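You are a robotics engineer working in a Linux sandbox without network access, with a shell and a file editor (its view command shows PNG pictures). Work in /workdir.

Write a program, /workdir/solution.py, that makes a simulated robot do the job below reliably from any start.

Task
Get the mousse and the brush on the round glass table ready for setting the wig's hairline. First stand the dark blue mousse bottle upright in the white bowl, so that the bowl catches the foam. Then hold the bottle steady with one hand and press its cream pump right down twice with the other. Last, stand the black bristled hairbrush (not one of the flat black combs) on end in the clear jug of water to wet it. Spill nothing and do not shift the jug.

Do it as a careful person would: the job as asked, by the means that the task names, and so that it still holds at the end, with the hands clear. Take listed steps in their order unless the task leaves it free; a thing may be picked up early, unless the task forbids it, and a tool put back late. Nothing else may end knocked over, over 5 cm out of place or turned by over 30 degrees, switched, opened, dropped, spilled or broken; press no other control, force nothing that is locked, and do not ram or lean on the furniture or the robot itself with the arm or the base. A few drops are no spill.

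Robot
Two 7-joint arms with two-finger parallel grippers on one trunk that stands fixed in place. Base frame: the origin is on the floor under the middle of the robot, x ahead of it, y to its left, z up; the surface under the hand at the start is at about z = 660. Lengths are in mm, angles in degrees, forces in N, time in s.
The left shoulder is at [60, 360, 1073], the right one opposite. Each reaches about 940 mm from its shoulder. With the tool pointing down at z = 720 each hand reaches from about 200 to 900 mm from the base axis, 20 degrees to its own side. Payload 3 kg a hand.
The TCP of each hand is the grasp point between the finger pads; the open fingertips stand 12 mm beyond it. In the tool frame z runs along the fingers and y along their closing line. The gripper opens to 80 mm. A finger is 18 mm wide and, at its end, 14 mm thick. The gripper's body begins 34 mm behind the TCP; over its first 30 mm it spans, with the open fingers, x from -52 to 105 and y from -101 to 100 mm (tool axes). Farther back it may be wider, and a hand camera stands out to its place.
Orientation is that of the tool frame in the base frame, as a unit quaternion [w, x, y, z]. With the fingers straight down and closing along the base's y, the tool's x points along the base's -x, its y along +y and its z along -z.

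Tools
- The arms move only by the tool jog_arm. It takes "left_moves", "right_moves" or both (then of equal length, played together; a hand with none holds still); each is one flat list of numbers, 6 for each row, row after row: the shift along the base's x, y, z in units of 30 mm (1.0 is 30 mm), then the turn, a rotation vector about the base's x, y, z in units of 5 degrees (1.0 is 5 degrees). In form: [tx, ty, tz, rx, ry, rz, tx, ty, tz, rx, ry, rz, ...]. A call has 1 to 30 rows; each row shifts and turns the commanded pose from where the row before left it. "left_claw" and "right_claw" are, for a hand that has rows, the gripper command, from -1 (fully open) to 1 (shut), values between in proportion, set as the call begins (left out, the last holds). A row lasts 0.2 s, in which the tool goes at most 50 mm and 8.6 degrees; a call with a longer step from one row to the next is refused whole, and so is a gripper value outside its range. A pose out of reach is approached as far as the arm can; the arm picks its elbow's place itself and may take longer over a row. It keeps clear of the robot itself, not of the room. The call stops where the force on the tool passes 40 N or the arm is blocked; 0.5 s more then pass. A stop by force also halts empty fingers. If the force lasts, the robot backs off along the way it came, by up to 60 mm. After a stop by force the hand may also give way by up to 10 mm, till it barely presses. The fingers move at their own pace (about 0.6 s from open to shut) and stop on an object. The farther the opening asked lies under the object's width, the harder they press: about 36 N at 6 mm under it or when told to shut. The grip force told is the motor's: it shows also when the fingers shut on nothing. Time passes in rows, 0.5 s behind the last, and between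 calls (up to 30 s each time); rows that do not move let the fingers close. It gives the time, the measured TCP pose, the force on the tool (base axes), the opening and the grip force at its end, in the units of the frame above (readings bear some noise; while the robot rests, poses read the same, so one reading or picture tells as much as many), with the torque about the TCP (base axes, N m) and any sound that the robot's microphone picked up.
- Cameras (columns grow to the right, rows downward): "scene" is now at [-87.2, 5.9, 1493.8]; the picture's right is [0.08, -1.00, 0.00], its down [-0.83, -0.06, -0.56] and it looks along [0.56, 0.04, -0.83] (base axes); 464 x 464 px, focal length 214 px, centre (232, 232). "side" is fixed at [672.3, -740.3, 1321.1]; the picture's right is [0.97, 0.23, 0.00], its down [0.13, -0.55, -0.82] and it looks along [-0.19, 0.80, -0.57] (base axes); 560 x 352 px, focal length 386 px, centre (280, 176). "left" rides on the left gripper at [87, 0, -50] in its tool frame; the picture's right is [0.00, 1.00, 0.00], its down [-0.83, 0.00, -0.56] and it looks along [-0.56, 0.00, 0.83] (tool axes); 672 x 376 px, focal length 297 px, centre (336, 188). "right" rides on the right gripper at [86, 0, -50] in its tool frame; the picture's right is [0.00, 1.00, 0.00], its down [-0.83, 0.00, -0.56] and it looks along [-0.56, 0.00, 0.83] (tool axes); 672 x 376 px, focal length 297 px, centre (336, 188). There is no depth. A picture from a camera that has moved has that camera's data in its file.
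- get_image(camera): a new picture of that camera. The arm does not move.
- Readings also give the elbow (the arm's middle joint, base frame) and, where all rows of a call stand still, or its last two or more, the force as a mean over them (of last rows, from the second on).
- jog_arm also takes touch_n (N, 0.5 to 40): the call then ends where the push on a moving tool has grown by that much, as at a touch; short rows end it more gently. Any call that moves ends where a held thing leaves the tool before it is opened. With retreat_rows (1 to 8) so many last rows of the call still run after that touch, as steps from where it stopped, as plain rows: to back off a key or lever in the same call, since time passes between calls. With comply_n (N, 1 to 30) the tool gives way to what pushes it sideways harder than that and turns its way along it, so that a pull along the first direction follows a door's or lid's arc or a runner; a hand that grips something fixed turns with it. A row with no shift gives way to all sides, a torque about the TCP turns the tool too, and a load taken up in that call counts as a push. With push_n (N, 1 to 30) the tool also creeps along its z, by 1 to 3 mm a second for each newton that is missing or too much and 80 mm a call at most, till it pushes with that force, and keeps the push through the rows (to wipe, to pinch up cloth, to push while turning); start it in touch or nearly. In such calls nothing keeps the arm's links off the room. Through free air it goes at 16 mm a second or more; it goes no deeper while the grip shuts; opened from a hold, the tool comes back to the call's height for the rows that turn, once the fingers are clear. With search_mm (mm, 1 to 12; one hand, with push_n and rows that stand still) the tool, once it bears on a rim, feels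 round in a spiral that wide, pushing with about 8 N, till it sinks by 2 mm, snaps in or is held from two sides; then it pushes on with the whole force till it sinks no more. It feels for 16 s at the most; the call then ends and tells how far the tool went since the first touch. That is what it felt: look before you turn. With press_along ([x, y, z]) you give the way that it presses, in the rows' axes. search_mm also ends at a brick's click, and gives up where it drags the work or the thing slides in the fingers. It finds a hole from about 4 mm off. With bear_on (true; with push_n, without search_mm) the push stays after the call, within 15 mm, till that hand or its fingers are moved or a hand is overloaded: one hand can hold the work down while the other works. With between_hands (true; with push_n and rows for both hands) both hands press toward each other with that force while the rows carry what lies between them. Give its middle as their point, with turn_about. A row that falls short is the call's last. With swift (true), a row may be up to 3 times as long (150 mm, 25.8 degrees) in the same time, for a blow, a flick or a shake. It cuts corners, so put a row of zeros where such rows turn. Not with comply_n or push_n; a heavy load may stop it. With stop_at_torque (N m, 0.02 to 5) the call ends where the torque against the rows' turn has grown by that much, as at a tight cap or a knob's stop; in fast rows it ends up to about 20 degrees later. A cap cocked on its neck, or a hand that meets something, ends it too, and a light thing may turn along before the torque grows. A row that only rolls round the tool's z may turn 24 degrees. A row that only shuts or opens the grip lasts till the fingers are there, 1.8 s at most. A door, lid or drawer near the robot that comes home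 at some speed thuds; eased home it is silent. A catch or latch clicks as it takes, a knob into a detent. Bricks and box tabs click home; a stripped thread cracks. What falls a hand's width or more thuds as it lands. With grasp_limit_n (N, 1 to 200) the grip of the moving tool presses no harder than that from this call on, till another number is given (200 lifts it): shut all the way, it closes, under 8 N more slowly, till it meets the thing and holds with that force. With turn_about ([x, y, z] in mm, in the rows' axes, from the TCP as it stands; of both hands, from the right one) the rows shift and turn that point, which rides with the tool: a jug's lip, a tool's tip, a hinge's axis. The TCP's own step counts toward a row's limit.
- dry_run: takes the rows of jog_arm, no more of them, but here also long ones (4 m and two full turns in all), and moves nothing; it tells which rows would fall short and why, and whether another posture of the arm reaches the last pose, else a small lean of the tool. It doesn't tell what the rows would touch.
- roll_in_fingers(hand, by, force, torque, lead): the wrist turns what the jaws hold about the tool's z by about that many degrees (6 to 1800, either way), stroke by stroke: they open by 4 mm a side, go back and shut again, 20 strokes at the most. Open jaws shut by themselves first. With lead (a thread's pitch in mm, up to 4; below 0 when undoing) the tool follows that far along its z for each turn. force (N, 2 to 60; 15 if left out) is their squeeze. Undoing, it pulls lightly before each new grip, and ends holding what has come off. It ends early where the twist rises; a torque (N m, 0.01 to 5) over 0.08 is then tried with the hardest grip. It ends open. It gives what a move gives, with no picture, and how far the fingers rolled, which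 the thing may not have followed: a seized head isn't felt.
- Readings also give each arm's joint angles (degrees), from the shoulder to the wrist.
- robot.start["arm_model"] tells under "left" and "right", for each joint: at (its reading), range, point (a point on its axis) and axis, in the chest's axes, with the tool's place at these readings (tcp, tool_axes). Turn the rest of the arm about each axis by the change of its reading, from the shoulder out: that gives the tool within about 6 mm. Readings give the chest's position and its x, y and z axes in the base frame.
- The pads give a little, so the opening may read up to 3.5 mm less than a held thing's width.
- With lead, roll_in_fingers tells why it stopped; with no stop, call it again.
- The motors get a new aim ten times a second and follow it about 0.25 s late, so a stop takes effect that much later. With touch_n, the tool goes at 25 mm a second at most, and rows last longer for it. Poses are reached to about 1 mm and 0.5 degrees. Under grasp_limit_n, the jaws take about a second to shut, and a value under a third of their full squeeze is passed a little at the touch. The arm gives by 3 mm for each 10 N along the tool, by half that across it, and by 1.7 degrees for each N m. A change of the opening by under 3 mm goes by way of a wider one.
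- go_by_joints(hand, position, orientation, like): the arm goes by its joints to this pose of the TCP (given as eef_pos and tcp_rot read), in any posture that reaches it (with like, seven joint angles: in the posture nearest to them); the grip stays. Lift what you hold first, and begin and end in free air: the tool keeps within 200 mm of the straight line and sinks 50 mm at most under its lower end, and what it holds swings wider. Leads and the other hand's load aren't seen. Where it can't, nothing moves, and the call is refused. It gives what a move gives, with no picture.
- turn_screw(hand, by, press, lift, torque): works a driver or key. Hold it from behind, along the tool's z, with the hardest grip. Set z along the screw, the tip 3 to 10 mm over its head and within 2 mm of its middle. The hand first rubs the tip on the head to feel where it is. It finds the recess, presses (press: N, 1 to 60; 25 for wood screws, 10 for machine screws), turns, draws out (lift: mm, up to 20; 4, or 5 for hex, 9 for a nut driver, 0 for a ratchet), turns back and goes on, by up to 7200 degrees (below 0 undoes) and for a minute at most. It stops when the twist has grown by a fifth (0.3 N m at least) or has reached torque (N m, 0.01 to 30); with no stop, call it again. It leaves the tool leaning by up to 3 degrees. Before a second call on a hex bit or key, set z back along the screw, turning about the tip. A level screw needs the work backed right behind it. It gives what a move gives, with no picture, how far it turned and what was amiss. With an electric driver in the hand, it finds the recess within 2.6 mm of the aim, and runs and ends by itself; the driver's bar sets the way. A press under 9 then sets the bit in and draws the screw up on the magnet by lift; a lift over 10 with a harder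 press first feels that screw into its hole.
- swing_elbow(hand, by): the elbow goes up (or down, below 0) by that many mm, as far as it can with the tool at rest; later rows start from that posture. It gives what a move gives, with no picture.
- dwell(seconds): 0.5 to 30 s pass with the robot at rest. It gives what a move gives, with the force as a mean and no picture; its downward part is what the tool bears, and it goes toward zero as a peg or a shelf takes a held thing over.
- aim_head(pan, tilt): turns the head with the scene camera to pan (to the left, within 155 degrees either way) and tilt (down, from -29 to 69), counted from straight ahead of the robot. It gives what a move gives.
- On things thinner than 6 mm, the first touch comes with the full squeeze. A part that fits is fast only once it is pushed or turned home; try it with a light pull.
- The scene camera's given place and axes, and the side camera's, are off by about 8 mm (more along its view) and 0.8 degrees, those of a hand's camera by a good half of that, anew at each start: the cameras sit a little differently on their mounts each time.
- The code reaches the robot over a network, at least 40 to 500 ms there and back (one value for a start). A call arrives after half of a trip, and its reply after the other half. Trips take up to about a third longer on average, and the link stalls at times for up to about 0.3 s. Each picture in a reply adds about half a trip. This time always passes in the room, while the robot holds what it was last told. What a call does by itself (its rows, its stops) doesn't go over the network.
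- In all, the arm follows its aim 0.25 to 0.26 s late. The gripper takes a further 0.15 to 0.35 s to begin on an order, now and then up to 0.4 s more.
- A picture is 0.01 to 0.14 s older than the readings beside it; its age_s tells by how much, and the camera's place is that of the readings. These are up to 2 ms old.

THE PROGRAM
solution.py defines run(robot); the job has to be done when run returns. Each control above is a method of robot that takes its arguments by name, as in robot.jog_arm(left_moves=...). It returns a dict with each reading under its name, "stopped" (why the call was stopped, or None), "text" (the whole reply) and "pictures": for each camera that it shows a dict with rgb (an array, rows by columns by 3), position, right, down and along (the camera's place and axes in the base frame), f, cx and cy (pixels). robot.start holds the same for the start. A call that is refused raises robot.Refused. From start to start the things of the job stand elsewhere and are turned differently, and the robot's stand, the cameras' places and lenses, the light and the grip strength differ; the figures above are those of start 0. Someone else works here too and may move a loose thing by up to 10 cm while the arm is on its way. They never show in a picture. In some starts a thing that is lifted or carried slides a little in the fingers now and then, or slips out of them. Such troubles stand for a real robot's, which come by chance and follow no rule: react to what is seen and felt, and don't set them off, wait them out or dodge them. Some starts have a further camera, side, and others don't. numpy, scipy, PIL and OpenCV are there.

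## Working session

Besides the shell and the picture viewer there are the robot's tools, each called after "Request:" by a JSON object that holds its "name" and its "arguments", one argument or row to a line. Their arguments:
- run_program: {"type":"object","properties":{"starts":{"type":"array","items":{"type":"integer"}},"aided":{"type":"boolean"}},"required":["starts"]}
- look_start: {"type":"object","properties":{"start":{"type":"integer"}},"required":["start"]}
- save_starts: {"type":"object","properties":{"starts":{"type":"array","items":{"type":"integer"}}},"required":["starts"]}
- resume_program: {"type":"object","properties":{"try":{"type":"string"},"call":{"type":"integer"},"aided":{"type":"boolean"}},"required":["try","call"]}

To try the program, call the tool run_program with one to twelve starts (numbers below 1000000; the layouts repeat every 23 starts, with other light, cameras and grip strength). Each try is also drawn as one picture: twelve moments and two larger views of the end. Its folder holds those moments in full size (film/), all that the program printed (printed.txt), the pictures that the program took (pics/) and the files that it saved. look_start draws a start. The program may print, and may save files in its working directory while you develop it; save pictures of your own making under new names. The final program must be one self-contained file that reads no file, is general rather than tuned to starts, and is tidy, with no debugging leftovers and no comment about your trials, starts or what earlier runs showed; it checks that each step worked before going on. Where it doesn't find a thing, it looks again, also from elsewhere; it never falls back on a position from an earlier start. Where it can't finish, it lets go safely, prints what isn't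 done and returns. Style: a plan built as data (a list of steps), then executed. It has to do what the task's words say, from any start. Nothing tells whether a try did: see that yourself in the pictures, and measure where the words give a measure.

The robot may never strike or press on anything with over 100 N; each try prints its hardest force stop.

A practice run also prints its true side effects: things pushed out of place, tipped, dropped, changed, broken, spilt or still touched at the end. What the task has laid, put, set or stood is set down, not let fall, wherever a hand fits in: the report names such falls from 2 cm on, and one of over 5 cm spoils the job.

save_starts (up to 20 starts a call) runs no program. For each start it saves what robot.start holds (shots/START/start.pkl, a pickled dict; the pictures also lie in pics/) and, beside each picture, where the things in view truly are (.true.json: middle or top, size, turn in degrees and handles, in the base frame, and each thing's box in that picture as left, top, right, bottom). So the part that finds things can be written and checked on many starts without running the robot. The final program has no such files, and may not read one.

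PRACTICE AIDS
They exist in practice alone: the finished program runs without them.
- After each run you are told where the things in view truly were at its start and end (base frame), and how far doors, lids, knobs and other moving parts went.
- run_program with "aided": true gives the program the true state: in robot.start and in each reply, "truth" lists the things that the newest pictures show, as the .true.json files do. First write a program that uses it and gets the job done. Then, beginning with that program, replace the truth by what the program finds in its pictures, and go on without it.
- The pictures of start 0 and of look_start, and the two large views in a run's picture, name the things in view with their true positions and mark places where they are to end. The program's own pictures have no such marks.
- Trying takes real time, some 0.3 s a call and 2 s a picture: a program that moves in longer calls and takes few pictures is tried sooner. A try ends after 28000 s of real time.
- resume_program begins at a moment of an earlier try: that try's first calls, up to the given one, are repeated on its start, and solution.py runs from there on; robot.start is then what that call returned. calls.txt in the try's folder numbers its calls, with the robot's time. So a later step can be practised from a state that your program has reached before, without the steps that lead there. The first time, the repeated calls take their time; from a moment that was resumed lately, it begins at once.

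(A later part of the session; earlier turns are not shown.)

Request:
{"name": "run_program", "arguments": {
  "starts": [1008,1009,1010,1011,1012,1013,1014,1015,1016,1017,1018,1019]
}}

```text
start 1008: the program ran to its end; ended at 298 s after 189 calls; force stops 0; side effects: none; picture: runs/021_start1008/film.png
truly, at the start (base frame, mm): foam mousse bottle middle [576.0, 17.0, 733.0], turned 14.0 degrees; tint bowl top [334.0, 152.0, 664.0], turned 36.0 degrees; foam mousse pump middle [576.0, 16.0, 821.0], slid to -0.0 (shut 0.0, open 13.0); vent brush middle [637.0, -122.0, 671.0], turned 148.0 degrees; water jug middle [608.0, 151.0, 717.0], turned 40.0 degrees; yellow stick wax middle [727.0, -128.0, 760.0], slid to 8.0 (shut 0.0, open 8.0); yellow hair wax stick middle [727.0, -128.0, 718.0], turned 68.0 degrees; yellow wax stick twist base middle [727.0, -128.0, 666.0], turned to 540.0 degrees (shut 0.0, open 540.0)
truly, at the end (base frame, mm): foam mousse bottle middle [335.0, 154.0, 737.0], turned 14.0 degrees; tint bowl top [334.0, 152.0, 664.0], turned 36.0 degrees; foam mousse pump middle [335.0, 152.0, 825.0], slid to -0.0 (shut 0.0, open 13.0); vent brush middle [569.0, 115.0, 797.0], turned 43.0 degrees; water jug middle [608.0, 151.0, 717.0], turned 40.0 degrees; wide-tooth comb middle [540.0, 493.0, 663.0], turned 180.0 degrees
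truly, parts that move: foam mousse pump slides from 0 (shut) to 13 (open) mm: -0 at the start, -0 to 13 on the way, -0 at the end; yellow stick wax slides from 0 (shut) to 8 (open) mm: 8 at the start, 8 to 8 on the way, 8 at the end; yellow wax stick twist base turns from 0 (shut) to 540 (open) degrees: 540 at the start, 540 to 540 on the way, 540 at the end
Done.

start 1009: the program ran to its end; ended at 307 s after 188 calls; force stops 0; side effects: none; picture: runs/021_start1009/film.png
truly, at the start (base frame, mm): foam mousse bottle middle [408.0, -59.0, 733.0], turned 174.0 degrees; tint bowl top [362.0, 191.0, 664.0], turned -70.0 degrees; foam mousse pump middle [408.0, -57.0, 821.0], slid to -0.0 (shut 0.0, open 13.0); vent brush middle [637.0, -72.0, 671.0], turned 148.0 degrees; water jug middle [624.0, 299.0, 717.0], turned -64.0 degrees; yellow stick wax middle [727.0, -77.0, 760.0], slid to 8.0 (shut 0.0, open 8.0); yellow hair wax stick middle [727.0, -77.0, 718.0], turned 68.0 degrees
truly, at the end (base frame, mm): foam mousse bottle middle [363.0, 192.0, 737.0], turned 174.0 degrees; tint bowl top [362.0, 191.0, 664.0], turned -70.0 degrees; foam mousse pump middle [363.0, 194.0, 825.0], slid to -0.0 (shut 0.0, open 13.0); vent brush middle [598.0, 273.0, 798.0], turned 58.0 degrees; water jug middle [624.0, 299.0, 717.0], turned -64.0 degrees; wide-tooth comb middle [540.0, 543.0, 663.0], turned -180.0 degrees
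truly, parts that move: foam mousse pump slides from 0 (shut) to 13 (open) mm: -0 at the start, -0 to 13 on the way, -0 at the end; yellow stick wax slides from 0 (shut) to 8 (open) mm: 8 at the start, 8 to 8 on the way, 8 at the end; yellow wax stick twist base turns from 0 (shut) to 540 (open) degrees: 540 at the start, 540 to 540 on the way, 540 at the end
Done.

start 1010: the program ran to its end; ended at 417 s after 216 calls; force stops 0; side effects: none; picture: runs/021_start1010/film.png
truly, at the start (base frame, mm): foam mousse bottle middle [623.0, 192.0, 733.0], turned 146.0 degrees; tint bowl top [446.0, -39.0, 664.0], turned 138.0 degrees; foam mousse pump middle [624.0, 193.0, 821.0], slid to -0.0 (shut 0.0, open 13.0); vent brush middle [687.0, -122.0, 671.0], turned 148.0 degrees; water jug middle [812.0, 237.0, 717.0], turned -146.0 degrees; yellow stick wax middle [777.0, -128.0, 760.0], slid to 8.0 (shut 0.0, open 8.0); yellow hair wax stick middle [777.0, -128.0, 718.0], turned 68.0 degrees; tint bowl middle [446.0, -39.0, 689.0], turned 138.0 degrees; yellow wax stick twist base middle [777.0, -128.0, 666.0], turned to 540.0 degrees (shut 0.0, open 540.0)
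truly, at the end (base frame, mm): foam mousse bottle middle [446.0, -35.0, 737.0], turned 161.0 degrees; tint bowl top [446.0, -39.0, 664.0], turned 138.0 degrees; foam mousse pump middle [446.0, -33.0, 825.0], slid to -0.0 (shut 0.0, open 13.0); vent brush middle [851.0, 278.0, 796.0], turned -128.0 degrees; water jug middle [812.0, 237.0, 717.0], turned -146.0 degrees; wide-tooth comb middle [590.0, 493.0, 663.0], turned 180.0 degrees
truly, parts that move: foam mousse pump slides from 0 (shut) to 13 (open) mm: -0 at the start, -0 to 13 on the way, -0 at the end; yellow stick wax slides from 0 (shut) to 8 (open) mm: 8 at the start, 8 to 8 on the way, 8 at the end; yellow wax stick twist base turns from 0 (shut) to 540 (open) degrees: 540 at the start, 540 to 540 on the way, 540 at the end
Setback: the brush is not where it was
Done.

start 1011: the program ran to its end; ended at 320 s after 198 calls; force stops 1, the hardest at 40 N; side effects: none; picture: runs/021_start1011/film.png
truly, at the start (base frame, mm): foam mousse bottle middle [729.0, 128.0, 733.0], turned -57.0 degrees; tint bowl top [315.0, -25.0, 664.0], turned -114.0 degrees; foam mousse pump middle [728.0, 128.0, 821.0], slid to -0.0 (shut 0.0, open 13.0); vent brush middle [637.0, -122.0, 671.0], turned 148.0 degrees; water jug middle [701.0, 262.0, 717.0], turned -71.0 degrees; yellow stick wax middle [727.0, -127.0, 760.0], slid to 8.0 (shut 0.0, open 8.0); yellow hair wax stick middle [727.0, -127.0, 718.0], turned 68.0 degrees; wide-tooth comb middle [540.0, 493.0, 663.0], turned -180.0 degrees; yellow wax stick twist base middle [727.0, -127.0, 666.0], turned to 540.0 degrees (shut 0.0, open 540.0)
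truly, at the end (base frame, mm): foam mousse bottle middle [318.0, -22.0, 737.0], turned 3.0 degrees; tint bowl top [315.0, -25.0, 664.0], turned -114.0 degrees; foam mousse pump middle [318.0, -23.0, 825.0], slid to -0.0 (shut 0.0, open 13.0); vent brush middle [695.0, 318.0, 796.0], turned -89.0 degrees; water jug middle [701.0, 262.0, 717.0], turned -71.0 degrees; wide-tooth comb middle [540.0, 493.0, 663.0], turned -180.0 degrees
truly, parts that move: foam mousse pump slides from 0 (shut) to 13 (open) mm: -0 at the start, -0 to 13 on the way, -0 at the end; yellow stick wax slides from 0 (shut) to 8 (open) mm: 8 at the start, 8 to 8 on the way, 8 at the end; yellow wax stick twist base turns from 0 (shut) to 540 (open) degrees: 540 at the start, 540 to 540 on the way, 540 at the end
Done.

start 1012: the program ran to its end; ended at 299 s after 189 calls; force stops 0; side effects: none; picture: runs/021_start1012/film.png
truly, at the start (base frame, mm): foam mousse bottle middle [529.0, 98.0, 733.0], turned -161.0 degrees; tint bowl top [291.0, 139.0, 664.0], turned 50.0 degrees; foam mousse pump middle [529.0, 99.0, 821.0], slid to -0.0 (shut 0.0, open 13.0); vent brush middle [599.0, -151.0, 671.0], turned -67.0 degrees; water jug middle [788.0, 161.0, 717.0], turned 39.0 degrees; yellow stick wax middle [727.0, -178.0, 760.0], slid to 8.0 (shut 0.0, open 8.0); yellow hair wax stick middle [727.0, -178.0, 718.0], turned 68.0 degrees; yellow wax stick twist base middle [727.0, -178.0, 666.0], turned to 540.0 degrees (shut 0.0, open 540.0); tail comb middle [825.0, -65.0, 662.0], turned 115.0 degrees; wide-tooth comb middle [540.0, 443.0, 663.0], turned 180.0 degrees; tint bowl middle [291.0, 139.0, 689.0], turned 50.0 degrees
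truly, at the end (base frame, mm): foam mousse bottle middle [291.0, 140.0, 737.0], turned 145.0 degrees; tint bowl top [291.0, 139.0, 664.0], turned 50.0 degrees; foam mousse pump middle [291.0, 141.0, 825.0], slid to -0.0 (shut 0.0, open 13.0); vent brush middle [800.0, 192.0, 798.0], turned -119.0 degrees; water jug middle [788.0, 161.0, 717.0], turned 39.0 degrees; wide-tooth comb middle [540.0, 443.0, 663.0], turned 180.0 degrees
truly, parts that move: foam mousse pump slides from 0 (shut) to 13 (open) mm: -0 at the start, -0 to 13 on the way, -0 at the end; yellow stick wax slides from 0 (shut) to 8 (open) mm: 8 at the start, 8 to 8 on the way, 8 at the end; yellow wax stick twist base turns from 0 (shut) to 540 (open) degrees: 540 at the start, 540 to 540 on the way, 540 at the end
Setback: the bottle is not firmly in the fingers
Done.

start 1013: the program ran to its end; ended at 393 s after 213 calls; force stops 0; side effects: none; picture: runs/021_start1013/film.png
truly, at the start (base frame, mm): foam mousse bottle middle [673.0, 174.0, 733.0], turned -45.0 degrees; tint bowl top [311.0, 178.0, 664.0], turned 88.0 degrees; foam mousse pump middle [672.0, 173.0, 821.0], slid to -0.0 (shut 0.0, open 13.0); vent brush middle [687.0, -72.0, 671.0], turned 148.0 degrees; water jug middle [798.0, 296.0, 717.0], turned -80.0 degrees; yellow stick wax middle [777.0, -77.0, 760.0], slid to 8.0 (shut 0.0, open 8.0); wide-tooth comb middle [590.0, 543.0, 663.0], turned -180.0 degrees; yellow hair wax stick middle [777.0, -77.0, 718.0], turned 68.0 degrees
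truly, at the end (base frame, mm): foam mousse bottle middle [314.0, 178.0, 737.0], turned -30.0 degrees; tint bowl top [311.0, 178.0, 664.0], turned 88.0 degrees; foam mousse pump middle [313.0, 177.0, 825.0], slid to -0.0 (shut 0.0, open 13.0); vent brush middle [800.0, 353.0, 797.0], turned -97.0 degrees; water jug middle [798.0, 296.0, 717.0], turned -80.0 degrees; wide-tooth comb middle [590.0, 543.0, 663.0], turned -180.0 degrees
truly, parts that move: foam mousse pump slides from 0 (shut) to 13 (open) mm: -0 at the start, -0 to 13 on the way, -0 at the end; yellow stick wax slides from 0 (shut) to 8 (open) mm: 8 at the start, 8 to 8 on the way, 8 at the end; yellow wax stick twist base turns from 0 (shut) to 540 (open) degrees: 540 at the start, 540 to 540 on the way, 540 at the end
Setback: the brush is not where it was
Done.

start 1014: the program ran to its end; ended at 343 s after 184 calls; force stops 0; side effects: none; picture: runs/021_start1014/film.png
truly, at the start (base frame, mm): foam mousse bottle middle [368.0, 77.0, 733.0], turned 113.0 degrees; tint bowl top [337.0, 216.0, 664.0], turned -83.0 degrees; foam mousse pump middle [369.0, 78.0, 821.0], slid to -0.0 (shut 0.0, open 13.0); vent brush middle [637.0, -72.0, 671.0], turned 148.0 degrees; water jug middle [545.0, 291.0, 717.0], turned 92.0 degrees; yellow stick wax middle [727.0, -77.0, 760.0], slid to 8.0 (shut 0.0, open 8.0); yellow hair wax stick middle [727.0, -77.0, 718.0], turned 68.0 degrees; yellow wax stick twist base middle [727.0, -77.0, 666.0], turned to 540.0 degrees (shut 0.0, open 540.0)
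truly, at the end (base frame, mm): foam mousse bottle middle [335.0, 218.0, 737.0], turned 36.0 degrees; tint bowl top [337.0, 216.0, 664.0], turned -83.0 degrees; foam mousse pump middle [335.0, 217.0, 825.0], slid to -0.0 (shut 0.0, open 13.0); vent brush middle [528.0, 240.0, 796.0], turned 65.0 degrees; water jug middle [545.0, 291.0, 717.0], turned 92.0 degrees; wide-tooth comb middle [540.0, 543.0, 663.0], turned -180.0 degrees
truly, parts that move: foam mousse pump slides from 0 (shut) to 13 (open) mm: -0 at the start, -0 to 13 on the way, -0 at the end; yellow stick wax slides from 0 (shut) to 8 (open) mm: 8 at the start, 8 to 8 on the way, 8 at the end; yellow wax stick twist base turns from 0 (shut) to 540 (open) degrees: 540 at the start, 540 to 540 on the way, 540 at the end
Done.

start 1015: the program ran to its end; ended at 407 s after 212 calls; force stops 0; side effects: none; picture: runs/021_start1015/film.png
truly, at the start (base frame, mm): foam mousse bottle middle [535.0, 104.0, 733.0], turned -131.0 degrees; tint bowl top [305.0, 171.0, 664.0], turned -6.0 degrees; foam mousse pump middle [534.0, 105.0, 821.0], slid to -0.0 (shut 0.0, open 13.0); vent brush middle [556.0, -200.0, 671.0], turned -164.0 degrees; water jug middle [557.0, 280.0, 717.0], turned 115.0 degrees; yellow stick wax middle [727.0, -178.0, 760.0], slid to 8.0 (shut 0.0, open 8.0); yellow hair wax stick middle [727.0, -178.0, 718.0], turned 68.0 degrees; yellow wax stick twist base middle [727.0, -178.0, 666.0], turned to 540.0 degrees (shut 0.0, open 540.0); wide-tooth comb middle [540.0, 443.0, 663.0], turned 180.0 degrees
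truly, at the end (base frame, mm): foam mousse bottle middle [307.0, 171.0, 737.0], turned -146.0 degrees; tint bowl top [305.0, 171.0, 664.0], turned -6.0 degrees; foam mousse pump middle [306.0, 172.0, 825.0], slid to -0.0 (shut 0.0, open 13.0); vent brush middle [589.0, 301.0, 798.0], turned -133.0 degrees; water jug middle [557.0, 280.0, 717.0], turned 115.0 degrees; wide-tooth comb middle [540.0, 443.0, 663.0], turned 180.0 degrees
truly, parts that move: foam mousse pump slides from 0 (shut) to 13 (open) mm: -0 at the start, -0 to 13 on the way, -0 at the end; yellow stick wax slides from 0 (shut) to 8 (open) mm: 8 at the start, 8 to 8 on the way, 8 at the end; yellow wax stick twist base turns from 0 (shut) to 540 (open) degrees: 540 at the start, 540 to 540 on the way, 540 at the end
Setback: a finger has landed on something beside the brush
Done.

start 1016: the program ran to its end; ended at 348 s after 195 calls; force stops 0; side effects: none; picture: runs/021_start1016/film.png
truly, at the start (base frame, mm): foam mousse bottle middle [740.0, 66.0, 733.0], turned 139.0 degrees; tint bowl top [405.0, -13.0, 664.0], turned 69.0 degrees; foam mousse pump middle [741.0, 67.0, 821.0], slid to -0.0 (shut 0.0, open 13.0); vent brush middle [687.0, -122.0, 671.0], turned 148.0 degrees; water jug middle [776.0, 345.0, 717.0], turned 3.0 degrees; tint bowl middle [405.0, -13.0, 689.0], turned 69.0 degrees; yellow stick wax middle [777.0, -127.0, 760.0], slid to 8.0 (shut 0.0, open 8.0); yellow hair wax stick middle [777.0, -127.0, 718.0], turned 68.0 degrees; hair lock middle [1026.0, 250.0, 873.0]; hair lock middle [1028.0, 225.0, 873.0]; hair lock middle [1034.0, 274.0, 873.0]
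truly, at the end (base frame, mm): foam mousse bottle middle [405.0, -11.0, 737.0], turned 139.0 degrees; tint bowl top [405.0, -13.0, 664.0], turned 68.0 degrees; foam mousse pump middle [406.0, -10.0, 825.0], slid to -0.0 (shut 0.0, open 13.0); vent brush middle [766.0, 303.0, 798.0], turned 91.0 degrees; water jug middle [776.0, 345.0, 717.0], turned 2.0 degrees; wide-tooth comb middle [590.0, 493.0, 663.0], turned -180.0 degrees
truly, parts that move: foam mousse pump slides from 0 (shut) to 13 (open) mm: -0 at the start, -0 to 13 on the way, -0 at the end; yellow stick wax slides from 0 (shut) to 8 (open) mm: 8 at the start, 8 to 8 on the way, 8 at the end; yellow wax stick twist base turns from 0 (shut) to 540 (open) degrees: 540 at the start, 540 to 540 on the way, 540 at the end
Done.

start 1017: the program ran to its end; ended at 299 s after 190 calls; force stops 0; side effects: none; picture: runs/021_start1017/film.png
truly, at the start (base frame, mm): foam mousse bottle middle [600.0, -37.0, 733.0], turned -170.0 degrees; tint bowl top [408.0, 54.0, 664.0], turned 26.0 degrees; foam mousse pump middle [600.0, -36.0, 821.0], slid to -0.0 (shut 0.0, open 13.0); vent brush middle [637.0, -122.0, 671.0], turned 148.0 degrees; water jug middle [763.0, 163.0, 717.0], turned 4.0 degrees; yellow stick wax middle [727.0, -127.0, 760.0], slid to 8.0 (shut 0.0, open 8.0); yellow hair wax stick middle [727.0, -127.0, 718.0], turned 68.0 degrees
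truly, at the end (base frame, mm): foam mousse bottle middle [409.0, 54.0, 737.0], turned -139.0 degrees; tint bowl top [408.0, 54.0, 664.0], turned 26.0 degrees; foam mousse pump middle [408.0, 55.0, 825.0], slid to -0.0 (shut 0.0, open 13.0); vent brush middle [764.0, 202.0, 798.0], turned -106.0 degrees; water jug middle [763.0, 163.0, 717.0], turned 4.0 degrees; wide-tooth comb middle [540.0, 493.0, 663.0], turned -180.0 degrees
truly, parts that move: foam mousse pump slides from 0 (shut) to 13 (open) mm: -0 at the start, -0 to 13 on the way, -0 at the end; yellow stick wax slides from 0 (shut) to 8 (open) mm: 8 at the start, 8 to 8 on the way, 8 at the end; yellow wax stick twist base turns from 0 (shut) to 540 (open) degrees: 540 at the start, 540 to 540 on the way, 540 at the end
Done.

start 1018: the program ran to its end; ended at 327 s after 196 calls; force stops 0; side effects: none; picture: runs/021_start1018/film.png
truly, at the start (base frame, mm): foam mousse bottle middle [668.0, 67.0, 733.0], turned 110.0 degrees; tint bowl top [287.0, 159.0, 664.0], turned -47.0 degrees; foam mousse pump middle [669.0, 68.0, 821.0], slid to -0.0 (shut 0.0, open 13.0); vent brush middle [599.0, -115.0, 671.0], turned 96.0 degrees; water jug middle [797.0, 236.0, 717.0], turned -86.0 degrees; yellow stick wax middle [727.0, -127.0, 760.0], slid to 8.0 (shut 0.0, open 8.0); yellow hair wax stick middle [727.0, -127.0, 718.0], turned 68.0 degrees; yellow wax stick twist base middle [727.0, -127.0, 666.0], turned to 540.0 degrees (shut 0.0, open 540.0); wide-tooth comb middle [540.0, 493.0, 663.0], turned -180.0 degrees
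truly, at the end (base frame, mm): foam mousse bottle middle [287.0, 163.0, 737.0], turned -100.0 degrees; tint bowl top [287.0, 159.0, 664.0], turned -47.0 degrees; foam mousse pump middle [285.0, 163.0, 825.0], slid to -0.0 (shut 0.0, open 13.0); vent brush middle [799.0, 203.0, 798.0], turned 94.0 degrees; water jug middle [797.0, 236.0, 717.0], turned -86.0 degrees; wide-tooth comb middle [540.0, 493.0, 663.0], turned -180.0 degrees
truly, parts that move: foam mousse pump slides from 0 (shut) to 13 (open) mm: -0 at the start, -0 to 13 on the way, -0 at the end; yellow stick wax slides from 0 (shut) to 8 (open) mm: 8 at the start, 8 to 8 on the way, 8 at the end; yellow wax stick twist base turns from 0 (shut) to 540 (open) degrees: 540 at the start, 540 to 540 on the way, 540 at the end
Done.

start 1019: the program ran to its end; ended at 604 s after 314 calls; force stops 0; side effects: none; picture: runs/021_start1019/film.png
truly, at the start (base frame, mm): foam mousse bottle middle [531.0, 95.0, 733.0], turned 171.0 degrees; tint bowl top [326.0, 61.0, 664.0], turned -128.0 degrees; foam mousse pump middle [531.0, 97.0, 821.0], slid to -0.0 (shut 0.0, open 13.0); vent brush middle [596.0, -169.0, 671.0], turned 119.0 degrees; water jug middle [655.0, 64.0, 717.0], turned -72.0 degrees; yellow stick wax middle [777.0, -177.0, 760.0], slid to 8.0 (shut 0.0, open 8.0); yellow hair wax stick middle [777.0, -177.0, 718.0], turned 68.0 degrees; yellow wax stick twist base middle [777.0, -177.0, 666.0], turned to 540.0 degrees (shut 0.0, open 540.0); tint bowl middle [326.0, 61.0, 689.0], turned -128.0 degrees; wide-tooth comb middle [590.0, 443.0, 663.0], turned -180.0 degrees
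truly, at the end (base frame, mm): foam mousse bottle middle [329.0, 66.0, 737.0], turned -165.0 degrees; tint bowl top [326.0, 61.0, 664.0], turned -128.0 degrees; foam mousse pump middle [329.0, 67.0, 825.0], slid to -0.0 (shut 0.0, open 13.0); vent brush middle [630.0, 39.0, 798.0], turned 58.0 degrees; water jug middle [655.0, 64.0, 717.0], turned -72.0 degrees; wide-tooth comb middle [590.0, 443.0, 663.0], turned -180.0 degrees
truly, parts that move: foam mousse pump slides from 0 (shut) to 13 (open) mm: -0 at the start, -0 to 13 on the way, -0 at the end; yellow stick wax slides from 0 (shut) to 8 (open) mm: 8 at the start, 8 to 8 on the way, 8 at the end; yellow wax stick twist base turns from 0 (shut) to 540 (open) degrees: 540 at the start, 540 to 540 on the way, 540 at the end
Setback: the bottle is not firmly in the fingers
Setback: the brush is not where it was
Setback: stopped in row 4 (right hand): the held thing left the tool
Setback: stopped in row 1 (right hand): the held thing left the tool
Done.
```

```bash
cd /workdir && wc -l solution.py && md5sum solution.py && ls runs | tail -15 && ls runs/021_start1019 && cat runs/021_start1019/printed.txt && echo ---- && cat runs/021_start1011/printed.txt && echo ---- && cat runs/021_start1015/printed.txt
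```

```text
1395 solution.py
1cf5f69d55f9b17699417fdd9543f564  solution.py
020_start109
020_start110
020_start111
021_start1008
021_start1009
021_start1010
021_start1011
021_start1012
021_start1013
021_start1014
021_start1015
021_start1016
021_start1017
021_start1018
021_start1019
calls.txt
film
film.png
pics
printed.txt
solution.py
Setback: the bottle is not firmly in the fingers
Setback: the brush is not where it was
Setback: stopped in row 4 (right hand): the held thing left the tool
Setback: stopped in row 1 (right hand): the held thing left the tool
Done.
----
Done.
----
Setback: a finger has landed on something beside the brush
Done.
```

View /workdir/runs/021_start1019/film.png

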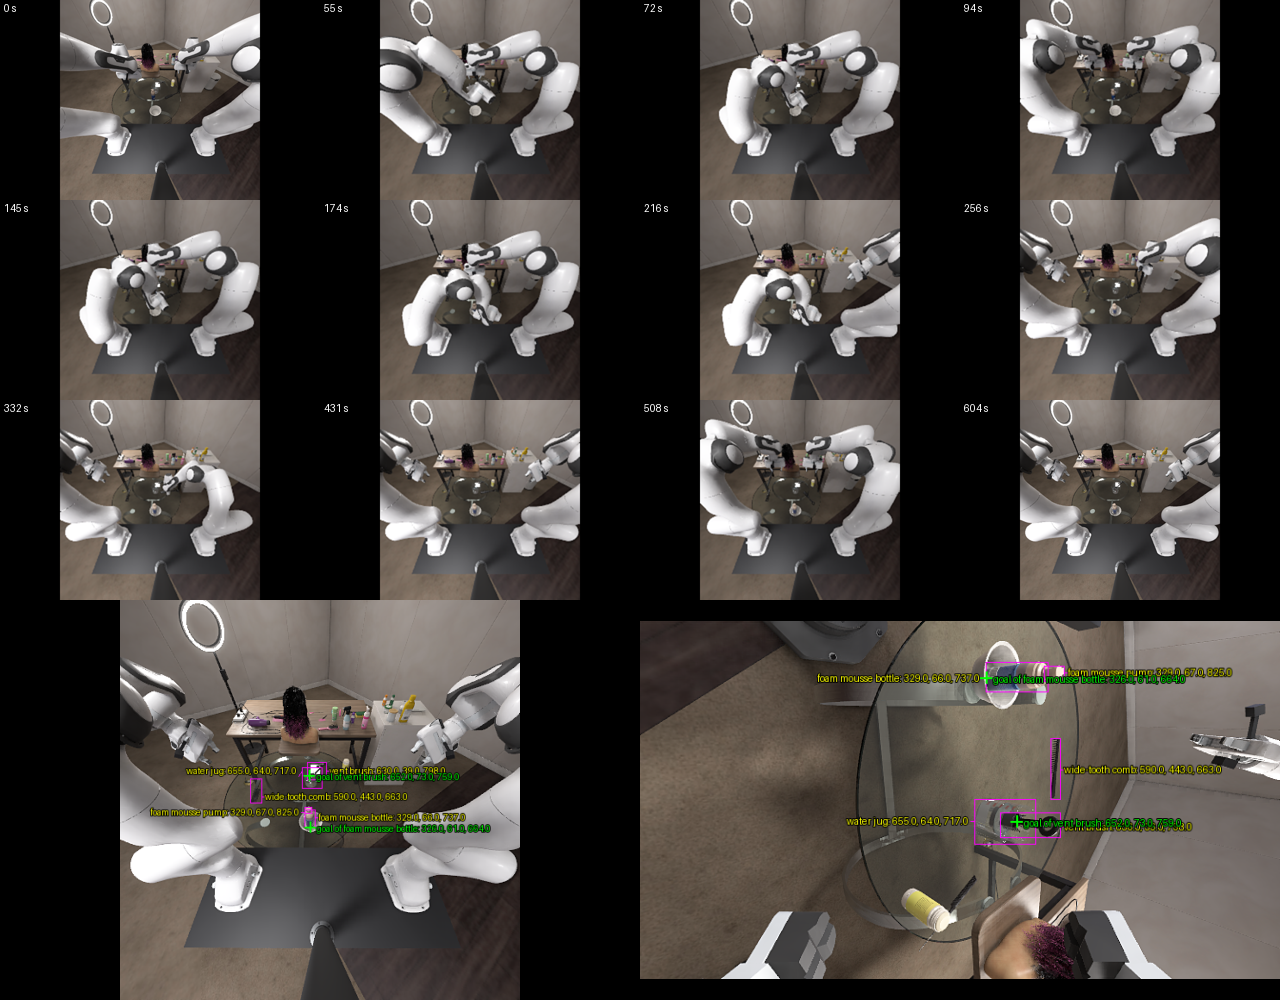

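Request:
{"name": "run_program", "arguments": {
  "starts": [1020,1021,1022,1023,1024,1025,1026,1027,1028,1029,1030]
}}

```text
start 1020: the program ran to its end; ended at 429 s after 259 calls; force stops 0; side effects: none; picture: runs/022_start1020/film.png
truly, at the start (base frame, mm): foam mousse bottle middle [726.0, 10.0, 733.0], turned 159.0 degrees; tint bowl top [347.0, 1.0, 664.0], turned -124.0 degrees; foam mousse pump middle [726.0, 11.0, 821.0], slid to -0.0 (shut 0.0, open 13.0); vent brush middle [687.0, -122.0, 671.0], turned 148.0 degrees; water jug middle [790.0, 200.0, 717.0], turned -104.0 degrees; yellow stick wax middle [777.0, -128.0, 760.0], slid to 8.0 (shut 0.0, open 8.0)
truly, at the end (base frame, mm): foam mousse bottle middle [352.0, 0.0, 737.0], turned -171.0 degrees; tint bowl top [347.0, 1.0, 664.0], turned -124.0 degrees; foam mousse pump middle [351.0, 1.0, 825.0], slid to -0.0 (shut 0.0, open 13.0); vent brush middle [812.0, 250.0, 795.0], turned -119.0 degrees; water jug middle [790.0, 200.0, 717.0], turned -104.0 degrees; wide-tooth comb middle [590.0, 493.0, 663.0], turned 180.0 degrees
truly, parts that move: foam mousse pump slides from 0 (shut) to 13 (open) mm: -0 at the start, -0 to 13 on the way, -0 at the end; yellow stick wax slides from 0 (shut) to 8 (open) mm: 8 at the start, 8 to 8 on the way, 8 at the end; yellow wax stick twist base turns from 0 (shut) to 540 (open) degrees: 540 at the start, 540 to 540 on the way, 540 at the end
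Setback: the brush is not where it was
Done.

start 1021: the program ran to its end; ended at 365 s after 220 calls; force stops 0; side effects: none; picture: runs/022_start1021/film.png
truly, at the start (base frame, mm): foam mousse bottle middle [527.0, -37.0, 733.0], turned -105.0 degrees; tint bowl top [318.0, 76.0, 664.0], turned 48.0 degrees; foam mousse pump middle [526.0, -37.0, 821.0], slid to -0.0 (shut 0.0, open 13.0); vent brush middle [587.0, -213.0, 671.0], turned -161.0 degrees; water jug middle [820.0, 204.0, 717.0], turned -95.0 degrees; wide-tooth comb middle [590.0, 443.0, 663.0], turned 180.0 degrees
truly, at the end (base frame, mm): foam mousse bottle middle [320.0, 75.0, 737.0], turned -120.0 degrees; tint bowl top [318.0, 76.0, 664.0], turned 48.0 degrees; foam mousse pump middle [319.0, 76.0, 825.0], slid to -0.0 (shut 0.0, open 13.0); vent brush middle [837.0, 259.0, 796.0], turned -113.0 degrees; water jug middle [820.0, 204.0, 717.0], turned -95.0 degrees; wide-tooth comb middle [590.0, 443.0, 663.0], turned 180.0 degrees
truly, parts that move: foam mousse pump slides from 0 (shut) to 13 (open) mm: -0 at the start, -0 to 13 on the way, -0 at the end; yellow stick wax slides from 0 (shut) to 8 (open) mm: 8 at the start, 8 to 8 on the way, 8 at the end; yellow wax stick twist base turns from 0 (shut) to 540 (open) degrees: 540 at the start, 540 to 540 on the way, 540 at the end
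Setback: the brush is not firmly in the fingers
Done.

start 1022: the program ran to its end; ended at 303 s after 189 calls; force stops 0; side effects: none; picture: runs/022_start1022/film.png
truly, at the start (base frame, mm): foam mousse bottle middle [586.0, 72.0, 733.0], turned -32.0 degrees; tint bowl top [346.0, 202.0, 664.0], turned 1.0 degrees; foam mousse pump middle [585.0, 71.0, 821.0], slid to -0.0 (shut 0.0, open 13.0); vent brush middle [637.0, -122.0, 671.0], turned 148.0 degrees; water jug middle [562.0, 216.0, 717.0], turned 149.0 degrees; yellow stick wax middle [727.0, -127.0, 760.0], slid to 8.0 (shut 0.0, open 8.0); yellow hair wax stick middle [727.0, -127.0, 718.0], turned 68.0 degrees; yellow wax stick twist base middle [727.0, -127.0, 666.0], turned to 540.0 degrees (shut 0.0, open 540.0)
truly, at the end (base frame, mm): foam mousse bottle middle [348.0, 204.0, 737.0], turned -17.0 degrees; tint bowl top [346.0, 202.0, 664.0], turned 0.0 degrees; foam mousse pump middle [348.0, 203.0, 825.0], slid to -0.0 (shut 0.0, open 13.0); vent brush middle [542.0, 183.0, 797.0], turned 44.0 degrees; water jug middle [562.0, 216.0, 717.0], turned 149.0 degrees; wide-tooth comb middle [540.0, 493.0, 663.0], turned -180.0 degrees
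truly, parts that move: foam mousse pump slides from 0 (shut) to 13 (open) mm: -0 at the start, -0 to 13 on the way, -0 at the end; yellow stick wax slides from 0 (shut) to 8 (open) mm: 8 at the start, 8 to 8 on the way, 8 at the end; yellow wax stick twist base turns from 0 (shut) to 540 (open) degrees: 540 at the start, 540 to 540 on the way, 540 at the end
Done.

start 1023: the program ran to its end; ended at 306 s after 192 calls; force stops 0; side effects: none; picture: runs/022_start1023/film.png
truly, at the start (base frame, mm): foam mousse bottle middle [699.0, 42.0, 733.0], turned 110.0 degrees; tint bowl top [372.0, -39.0, 664.0], turned -179.0 degrees; foam mousse pump middle [700.0, 42.0, 821.0], slid to -0.0 (shut 0.0, open 13.0); vent brush middle [687.0, -122.0, 671.0], turned 148.0 degrees; water jug middle [711.0, 201.0, 717.0], turned -40.0 degrees; yellow stick wax middle [777.0, -128.0, 760.0], slid to 8.0 (shut 0.0, open 8.0); tint bowl middle [372.0, -39.0, 689.0], turned -179.0 degrees; yellow hair wax stick middle [777.0, -128.0, 718.0], turned 68.0 degrees
truly, at the end (base frame, mm): foam mousse bottle middle [374.0, -39.0, 737.0], turned 150.0 degrees; tint bowl top [372.0, -39.0, 664.0], turned -179.0 degrees; foam mousse pump middle [374.0, -38.0, 825.0], slid to -0.0 (shut 0.0, open 13.0); vent brush middle [715.0, 247.0, 797.0], turned -106.0 degrees; water jug middle [711.0, 201.0, 717.0], turned -40.0 degrees; wide-tooth comb middle [590.0, 493.0, 663.0], turned 180.0 degrees
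truly, parts that move: foam mousse pump slides from 0 (shut) to 13 (open) mm: -0 at the start, -0 to 13 on the way, -0 at the end; yellow stick wax slides from 0 (shut) to 8 (open) mm: 8 at the start, 8 to 8 on the way, 8 at the end; yellow wax stick twist base turns from 0 (shut) to 540 (open) degrees: 540 at the start, 540 to 540 on the way, 540 at the end
Done.

start 1024: the program ran to its end; ended at 304 s after 188 calls; force stops 0; side effects: none; picture: runs/022_start1024/film.png
truly, at the start (base frame, mm): foam mousse bottle middle [680.0, 16.0, 733.0], turned 82.0 degrees; tint bowl top [426.0, -132.0, 664.0], turned -81.0 degrees; foam mousse pump middle [681.0, 16.0, 821.0], slid to -0.0 (shut 0.0, open 13.0); vent brush middle [637.0, -122.0, 671.0], turned 148.0 degrees; water jug middle [434.0, 213.0, 717.0], turned 165.0 degrees; yellow stick wax middle [727.0, -127.0, 760.0], slid to 8.0 (shut 0.0, open 8.0); tint bowl middle [426.0, -132.0, 689.0], turned -81.0 degrees; yellow hair wax stick middle [727.0, -127.0, 718.0], turned 68.0 degrees; hair lock middle [976.0, 250.0, 873.0]; hair lock middle [978.0, 225.0, 873.0]; hair lock middle [984.0, 274.0, 873.0]; hair lock middle [991.0, 202.0, 872.0]; lace wig middle [1058.0, 239.0, 1018.0], turned 83.0 degrees; hair lock middle [1011.0, 182.0, 875.0]; hair lock middle [1002.0, 294.0, 871.0]; yellow wax stick twist base middle [727.0, -127.0, 666.0], turned to 540.0 degrees (shut 0.0, open 540.0)
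truly, at the end (base frame, mm): foam mousse bottle middle [426.0, -131.0, 737.0], turned 52.0 degrees; tint bowl top [426.0, -132.0, 664.0], turned -81.0 degrees; foam mousse pump middle [427.0, -132.0, 825.0], slid to -0.0 (shut 0.0, open 13.0); vent brush middle [464.0, 245.0, 797.0], turned -122.0 degrees; water jug middle [434.0, 213.0, 717.0], turned 165.0 degrees; wide-tooth comb middle [540.0, 493.0, 663.0], turned -180.0 degrees
truly, parts that move: foam mousse pump slides from 0 (shut) to 13 (open) mm: -0 at the start, -0 to 13 on the way, -0 at the end; yellow stick wax slides from 0 (shut) to 8 (open) mm: 8 at the start, 8 to 8 on the way, 8 at the end; yellow wax stick twist base turns from 0 (shut) to 540 (open) degrees: 540 at the start, 540 to 540 on the way, 540 at the end
Done.

start 1025: the program ran to its end; ended at 339 s after 211 calls; force stops 0; side effects: none; picture: runs/022_start1025/film.png
truly, at the start (base frame, mm): foam mousse bottle middle [425.0, -81.0, 733.0], turned 134.0 degrees; tint bowl top [369.0, 113.0, 664.0], turned 135.0 degrees; foam mousse pump middle [426.0, -80.0, 821.0], slid to -0.0 (shut 0.0, open 13.0); vent brush middle [687.0, -172.0, 671.0], turned 148.0 degrees; water jug middle [715.0, 131.0, 717.0], turned -137.0 degrees; tint bowl middle [369.0, 113.0, 689.0], turned 135.0 degrees; yellow stick wax middle [777.0, -177.0, 760.0], slid to 8.0 (shut 0.0, open 8.0); yellow hair wax stick middle [777.0, -177.0, 718.0], turned 68.0 degrees
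truly, at the end (base frame, mm): foam mousse bottle middle [369.0, 108.0, 737.0], turned 134.0 degrees; tint bowl top [369.0, 113.0, 664.0], turned 135.0 degrees; foam mousse pump middle [370.0, 109.0, 825.0], slid to -0.0 (shut 0.0, open 13.0); vent brush middle [748.0, 174.0, 796.0], turned -123.0 degrees; water jug middle [715.0, 131.0, 717.0], turned -137.0 degrees; wide-tooth comb middle [590.0, 443.0, 663.0], turned -180.0 degrees
truly, parts that move: foam mousse pump slides from 0 (shut) to 13 (open) mm: -0 at the start, -0 to 13 on the way, -0 at the end; yellow stick wax slides from 0 (shut) to 8 (open) mm: 8 at the start, 8 to 8 on the way, 8 at the end; yellow wax stick twist base turns from 0 (shut) to 540 (open) degrees: 540 at the start, 540 to 540 on the way, 540 at the end
Setback: the brush is not where it was
Done.

start 1026: the program ran to its end; ended at 337 s after 192 calls; force stops 0; side effects: none; picture: runs/022_start1026/film.png
truly, at the start (base frame, mm): foam mousse bottle middle [560.0, -7.0, 733.0], turned 87.0 degrees; tint bowl top [298.0, -74.0, 664.0], turned -17.0 degrees; foam mousse pump middle [561.0, -7.0, 821.0], slid to -0.0 (shut 0.0, open 13.0); vent brush middle [687.0, -272.0, 671.0], turned 148.0 degrees; water jug middle [745.0, 182.0, 717.0], turned -129.0 degrees; wide-tooth comb middle [590.0, 343.0, 663.0], turned -180.0 degrees; yellow stick wax middle [778.0, -277.0, 760.0], slid to 8.0 (shut 0.0, open 8.0); yellow hair wax stick middle [778.0, -277.0, 718.0], turned 68.0 degrees
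truly, at the end (base frame, mm): foam mousse bottle middle [305.0, -72.0, 737.0], turned 42.0 degrees; tint bowl top [298.0, -74.0, 664.0], turned -17.0 degrees; foam mousse pump middle [306.0, -73.0, 825.0], slid to -0.0 (shut 0.0, open 13.0); vent brush middle [749.0, 148.0, 798.0], turned 86.0 degrees; water jug middle [745.0, 182.0, 717.0], turned -129.0 degrees; wide-tooth comb middle [590.0, 343.0, 663.0], turned -180.0 degrees; yellow stick wax middle [778.0, -277.0, 760.0], slid to 8.0 (shut 0.0, open 8.0)
truly, parts that move: foam mousse pump slides from 0 (shut) to 13 (open) mm: -0 at the start, -0 to 13 on the way, -0 at the end; yellow stick wax slides from 0 (shut) to 8 (open) mm: 8 at the start, 8 to 8 on the way, 8 at the end; yellow wax stick twist base turns from 0 (shut) to 540 (open) degrees: 540 at the start, 540 to 540 on the way, 540 at the end
Done.

start 1027: the program ran to its end; ended at 596 s after 336 calls; force stops 0; side effects: none; picture: runs/022_start1027/film.png
truly, at the start (base frame, mm): foam mousse bottle middle [491.0, -53.0, 733.0], turned -141.0 degrees; tint bowl top [378.0, 153.0, 664.0], turned 176.0 degrees; foam mousse pump middle [490.0, -52.0, 821.0], slid to -0.0 (shut 0.0, open 13.0); vent brush middle [655.0, -54.0, 671.0], turned 95.0 degrees; water jug middle [529.0, 238.0, 717.0], turned -93.0 degrees; tint bowl middle [378.0, 153.0, 689.0], turned 176.0 degrees; yellow stick wax middle [777.0, -77.0, 760.0], slid to 8.0 (shut 0.0, open 8.0); yellow hair wax stick middle [777.0, -77.0, 718.0], turned 68.0 degrees
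truly, at the end (base frame, mm): foam mousse bottle middle [380.0, 154.0, 737.0], turned -137.0 degrees; tint bowl top [378.0, 153.0, 664.0], turned 176.0 degrees; foam mousse pump middle [379.0, 155.0, 825.0], slid to -0.0 (shut 0.0, open 13.0); vent brush middle [528.0, 205.0, 799.0], turned 87.0 degrees; water jug middle [529.0, 238.0, 717.0], turned -93.0 degrees; wide-tooth comb middle [590.0, 543.0, 663.0], turned -180.0 degrees
truly, parts that move: foam mousse pump slides from 0 (shut) to 13 (open) mm: -0 at the start, -0 to 13 on the way, -0 at the end; yellow stick wax slides from 0 (shut) to 8 (open) mm: 8 at the start, 8 to 8 on the way, 8 at the end; yellow wax stick twist base turns from 0 (shut) to 540 (open) degrees: 540 at the start, 540 to 540 on the way, 540 at the end
Setback: the bottle is not firmly in the fingers
Setback: the bottle is not firmly in the fingers
Setback: stopped in row 1 (right hand): the held thing left the tool
Setback: the brush is not firmly in the fingers
Done.

start 1028: the program ran to its end; ended at 299 s after 190 calls; force stops 0; side effects: none; picture: runs/022_start1028/film.png
truly, at the start (base frame, mm): foam mousse bottle middle [563.0, 183.0, 733.0], turned 97.0 degrees; tint bowl top [327.0, -49.0, 664.0], turned -73.0 degrees; foam mousse pump middle [564.0, 183.0, 821.0], slid to -0.0 (shut 0.0, open 13.0); vent brush middle [487.0, -58.0, 671.0], turned 97.0 degrees; water jug middle [633.0, 84.0, 717.0], turned -171.0 degrees; yellow stick wax middle [727.0, -127.0, 760.0], slid to 8.0 (shut 0.0, open 8.0); yellow hair wax stick middle [727.0, -127.0, 718.0], turned 68.0 degrees; wide-tooth comb middle [540.0, 493.0, 663.0], turned -180.0 degrees
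truly, at the end (base frame, mm): foam mousse bottle middle [330.0, -47.0, 737.0], turned 69.0 degrees; tint bowl top [327.0, -49.0, 664.0], turned -73.0 degrees; foam mousse pump middle [331.0, -47.0, 825.0], slid to -0.0 (shut 0.0, open 13.0); vent brush middle [689.0, 79.0, 796.0], turned 169.0 degrees; water jug middle [633.0, 84.0, 717.0], turned -171.0 degrees; wide-tooth comb middle [540.0, 493.0, 663.0], turned -180.0 degrees
truly, parts that move: foam mousse pump slides from 0 (shut) to 13 (open) mm: -0 at the start, -0 to 13 on the way, -0 at the end; yellow stick wax slides from 0 (shut) to 8 (open) mm: 8 at the start, 8 to 8 on the way, 8 at the end; yellow wax stick twist base turns from 0 (shut) to 540 (open) degrees: 540 at the start, 540 to 540 on the way, 540 at the end
Setback: the bottle is not firmly in the fingers
Done.

start 1029: the program ran to its end; ended at 252 s after 155 calls; force stops 0; side effects: none; picture: runs/022_start1029/film.png
truly, at the start (base frame, mm): foam mousse bottle middle [620.0, 252.0, 733.0], turned 63.0 degrees; tint bowl top [358.0, 66.0, 664.0], turned -180.0 degrees; foam mousse pump middle [621.0, 251.0, 821.0], slid to -0.0 (shut 0.0, open 13.0); vent brush middle [540.0, -83.0, 671.0], turned -173.0 degrees; water jug middle [771.0, 237.0, 717.0], turned 177.0 degrees; tint bowl middle [358.0, 66.0, 689.0], turned -180.0 degrees
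truly, at the end (base frame, mm): foam mousse bottle middle [364.0, 62.0, 737.0], turned -12.0 degrees; tint bowl top [358.0, 66.0, 664.0], turned -180.0 degrees; foam mousse pump middle [363.0, 60.0, 825.0], slid to -0.0 (shut 0.0, open 13.0); vent brush middle [792.0, 275.0, 798.0], turned -106.0 degrees; water jug middle [771.0, 237.0, 717.0], turned 177.0 degrees; wide-tooth comb middle [590.0, 543.0, 663.0], turned 180.0 degrees
truly, parts that move: foam mousse pump slides from 0 (shut) to 13 (open) mm: -0 at the start, -0 to 13 on the way, -0 at the end; yellow stick wax slides from 0 (shut) to 8 (open) mm: 8 at the start, 8 to 8 on the way, 8 at the end; yellow wax stick twist base turns from 0 (shut) to 540 (open) degrees: 540 at the start, 540 to 540 on the way, 540 at the end
Done.

start 1030: the program ran to its end; ended at 317 s after 186 calls; force stops 0; side effects: none; picture: runs/022_start1030/film.png
truly, at the start (base frame, mm): foam mousse bottle middle [480.0, -83.0, 733.0], turned 104.0 degrees; tint bowl top [391.0, 70.0, 664.0], turned 9.0 degrees; foam mousse pump middle [481.0, -82.0, 821.0], slid to -0.0 (shut 0.0, open 13.0); vent brush middle [687.0, -122.0, 671.0], turned 148.0 degrees; water jug middle [868.0, 256.0, 717.0], turned -133.0 degrees; yellow stick wax middle [777.0, -127.0, 760.0], slid to 8.0 (shut 0.0, open 8.0); yellow hair wax stick middle [777.0, -127.0, 718.0], turned 68.0 degrees; tint bowl middle [391.0, 70.0, 689.0], turned 9.0 degrees
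truly, at the end (base frame, mm): foam mousse bottle middle [391.0, 67.0, 737.0], turned 149.0 degrees; tint bowl top [391.0, 70.0, 664.0], turned 9.0 degrees; foam mousse pump middle [391.0, 69.0, 825.0], slid to -0.0 (shut 0.0, open 13.0); vent brush middle [917.0, 289.0, 797.0], turned -152.0 degrees; water jug middle [869.0, 257.0, 717.0], turned -134.0 degrees; wide-tooth comb middle [590.0, 493.0, 663.0], turned -180.0 degrees
truly, parts that move: foam mousse pump slides from 0 (shut) to 13 (open) mm: -0 at the start, -0 to 13 on the way, -0 at the end; yellow stick wax slides from 0 (shut) to 8 (open) mm: 8 at the start, 8 to 8 on the way, 8 at the end; yellow wax stick twist base turns from 0 (shut) to 540 (open) degrees: 540 at the start, 540 to 540 on the way, 540 at the end
Done.
```

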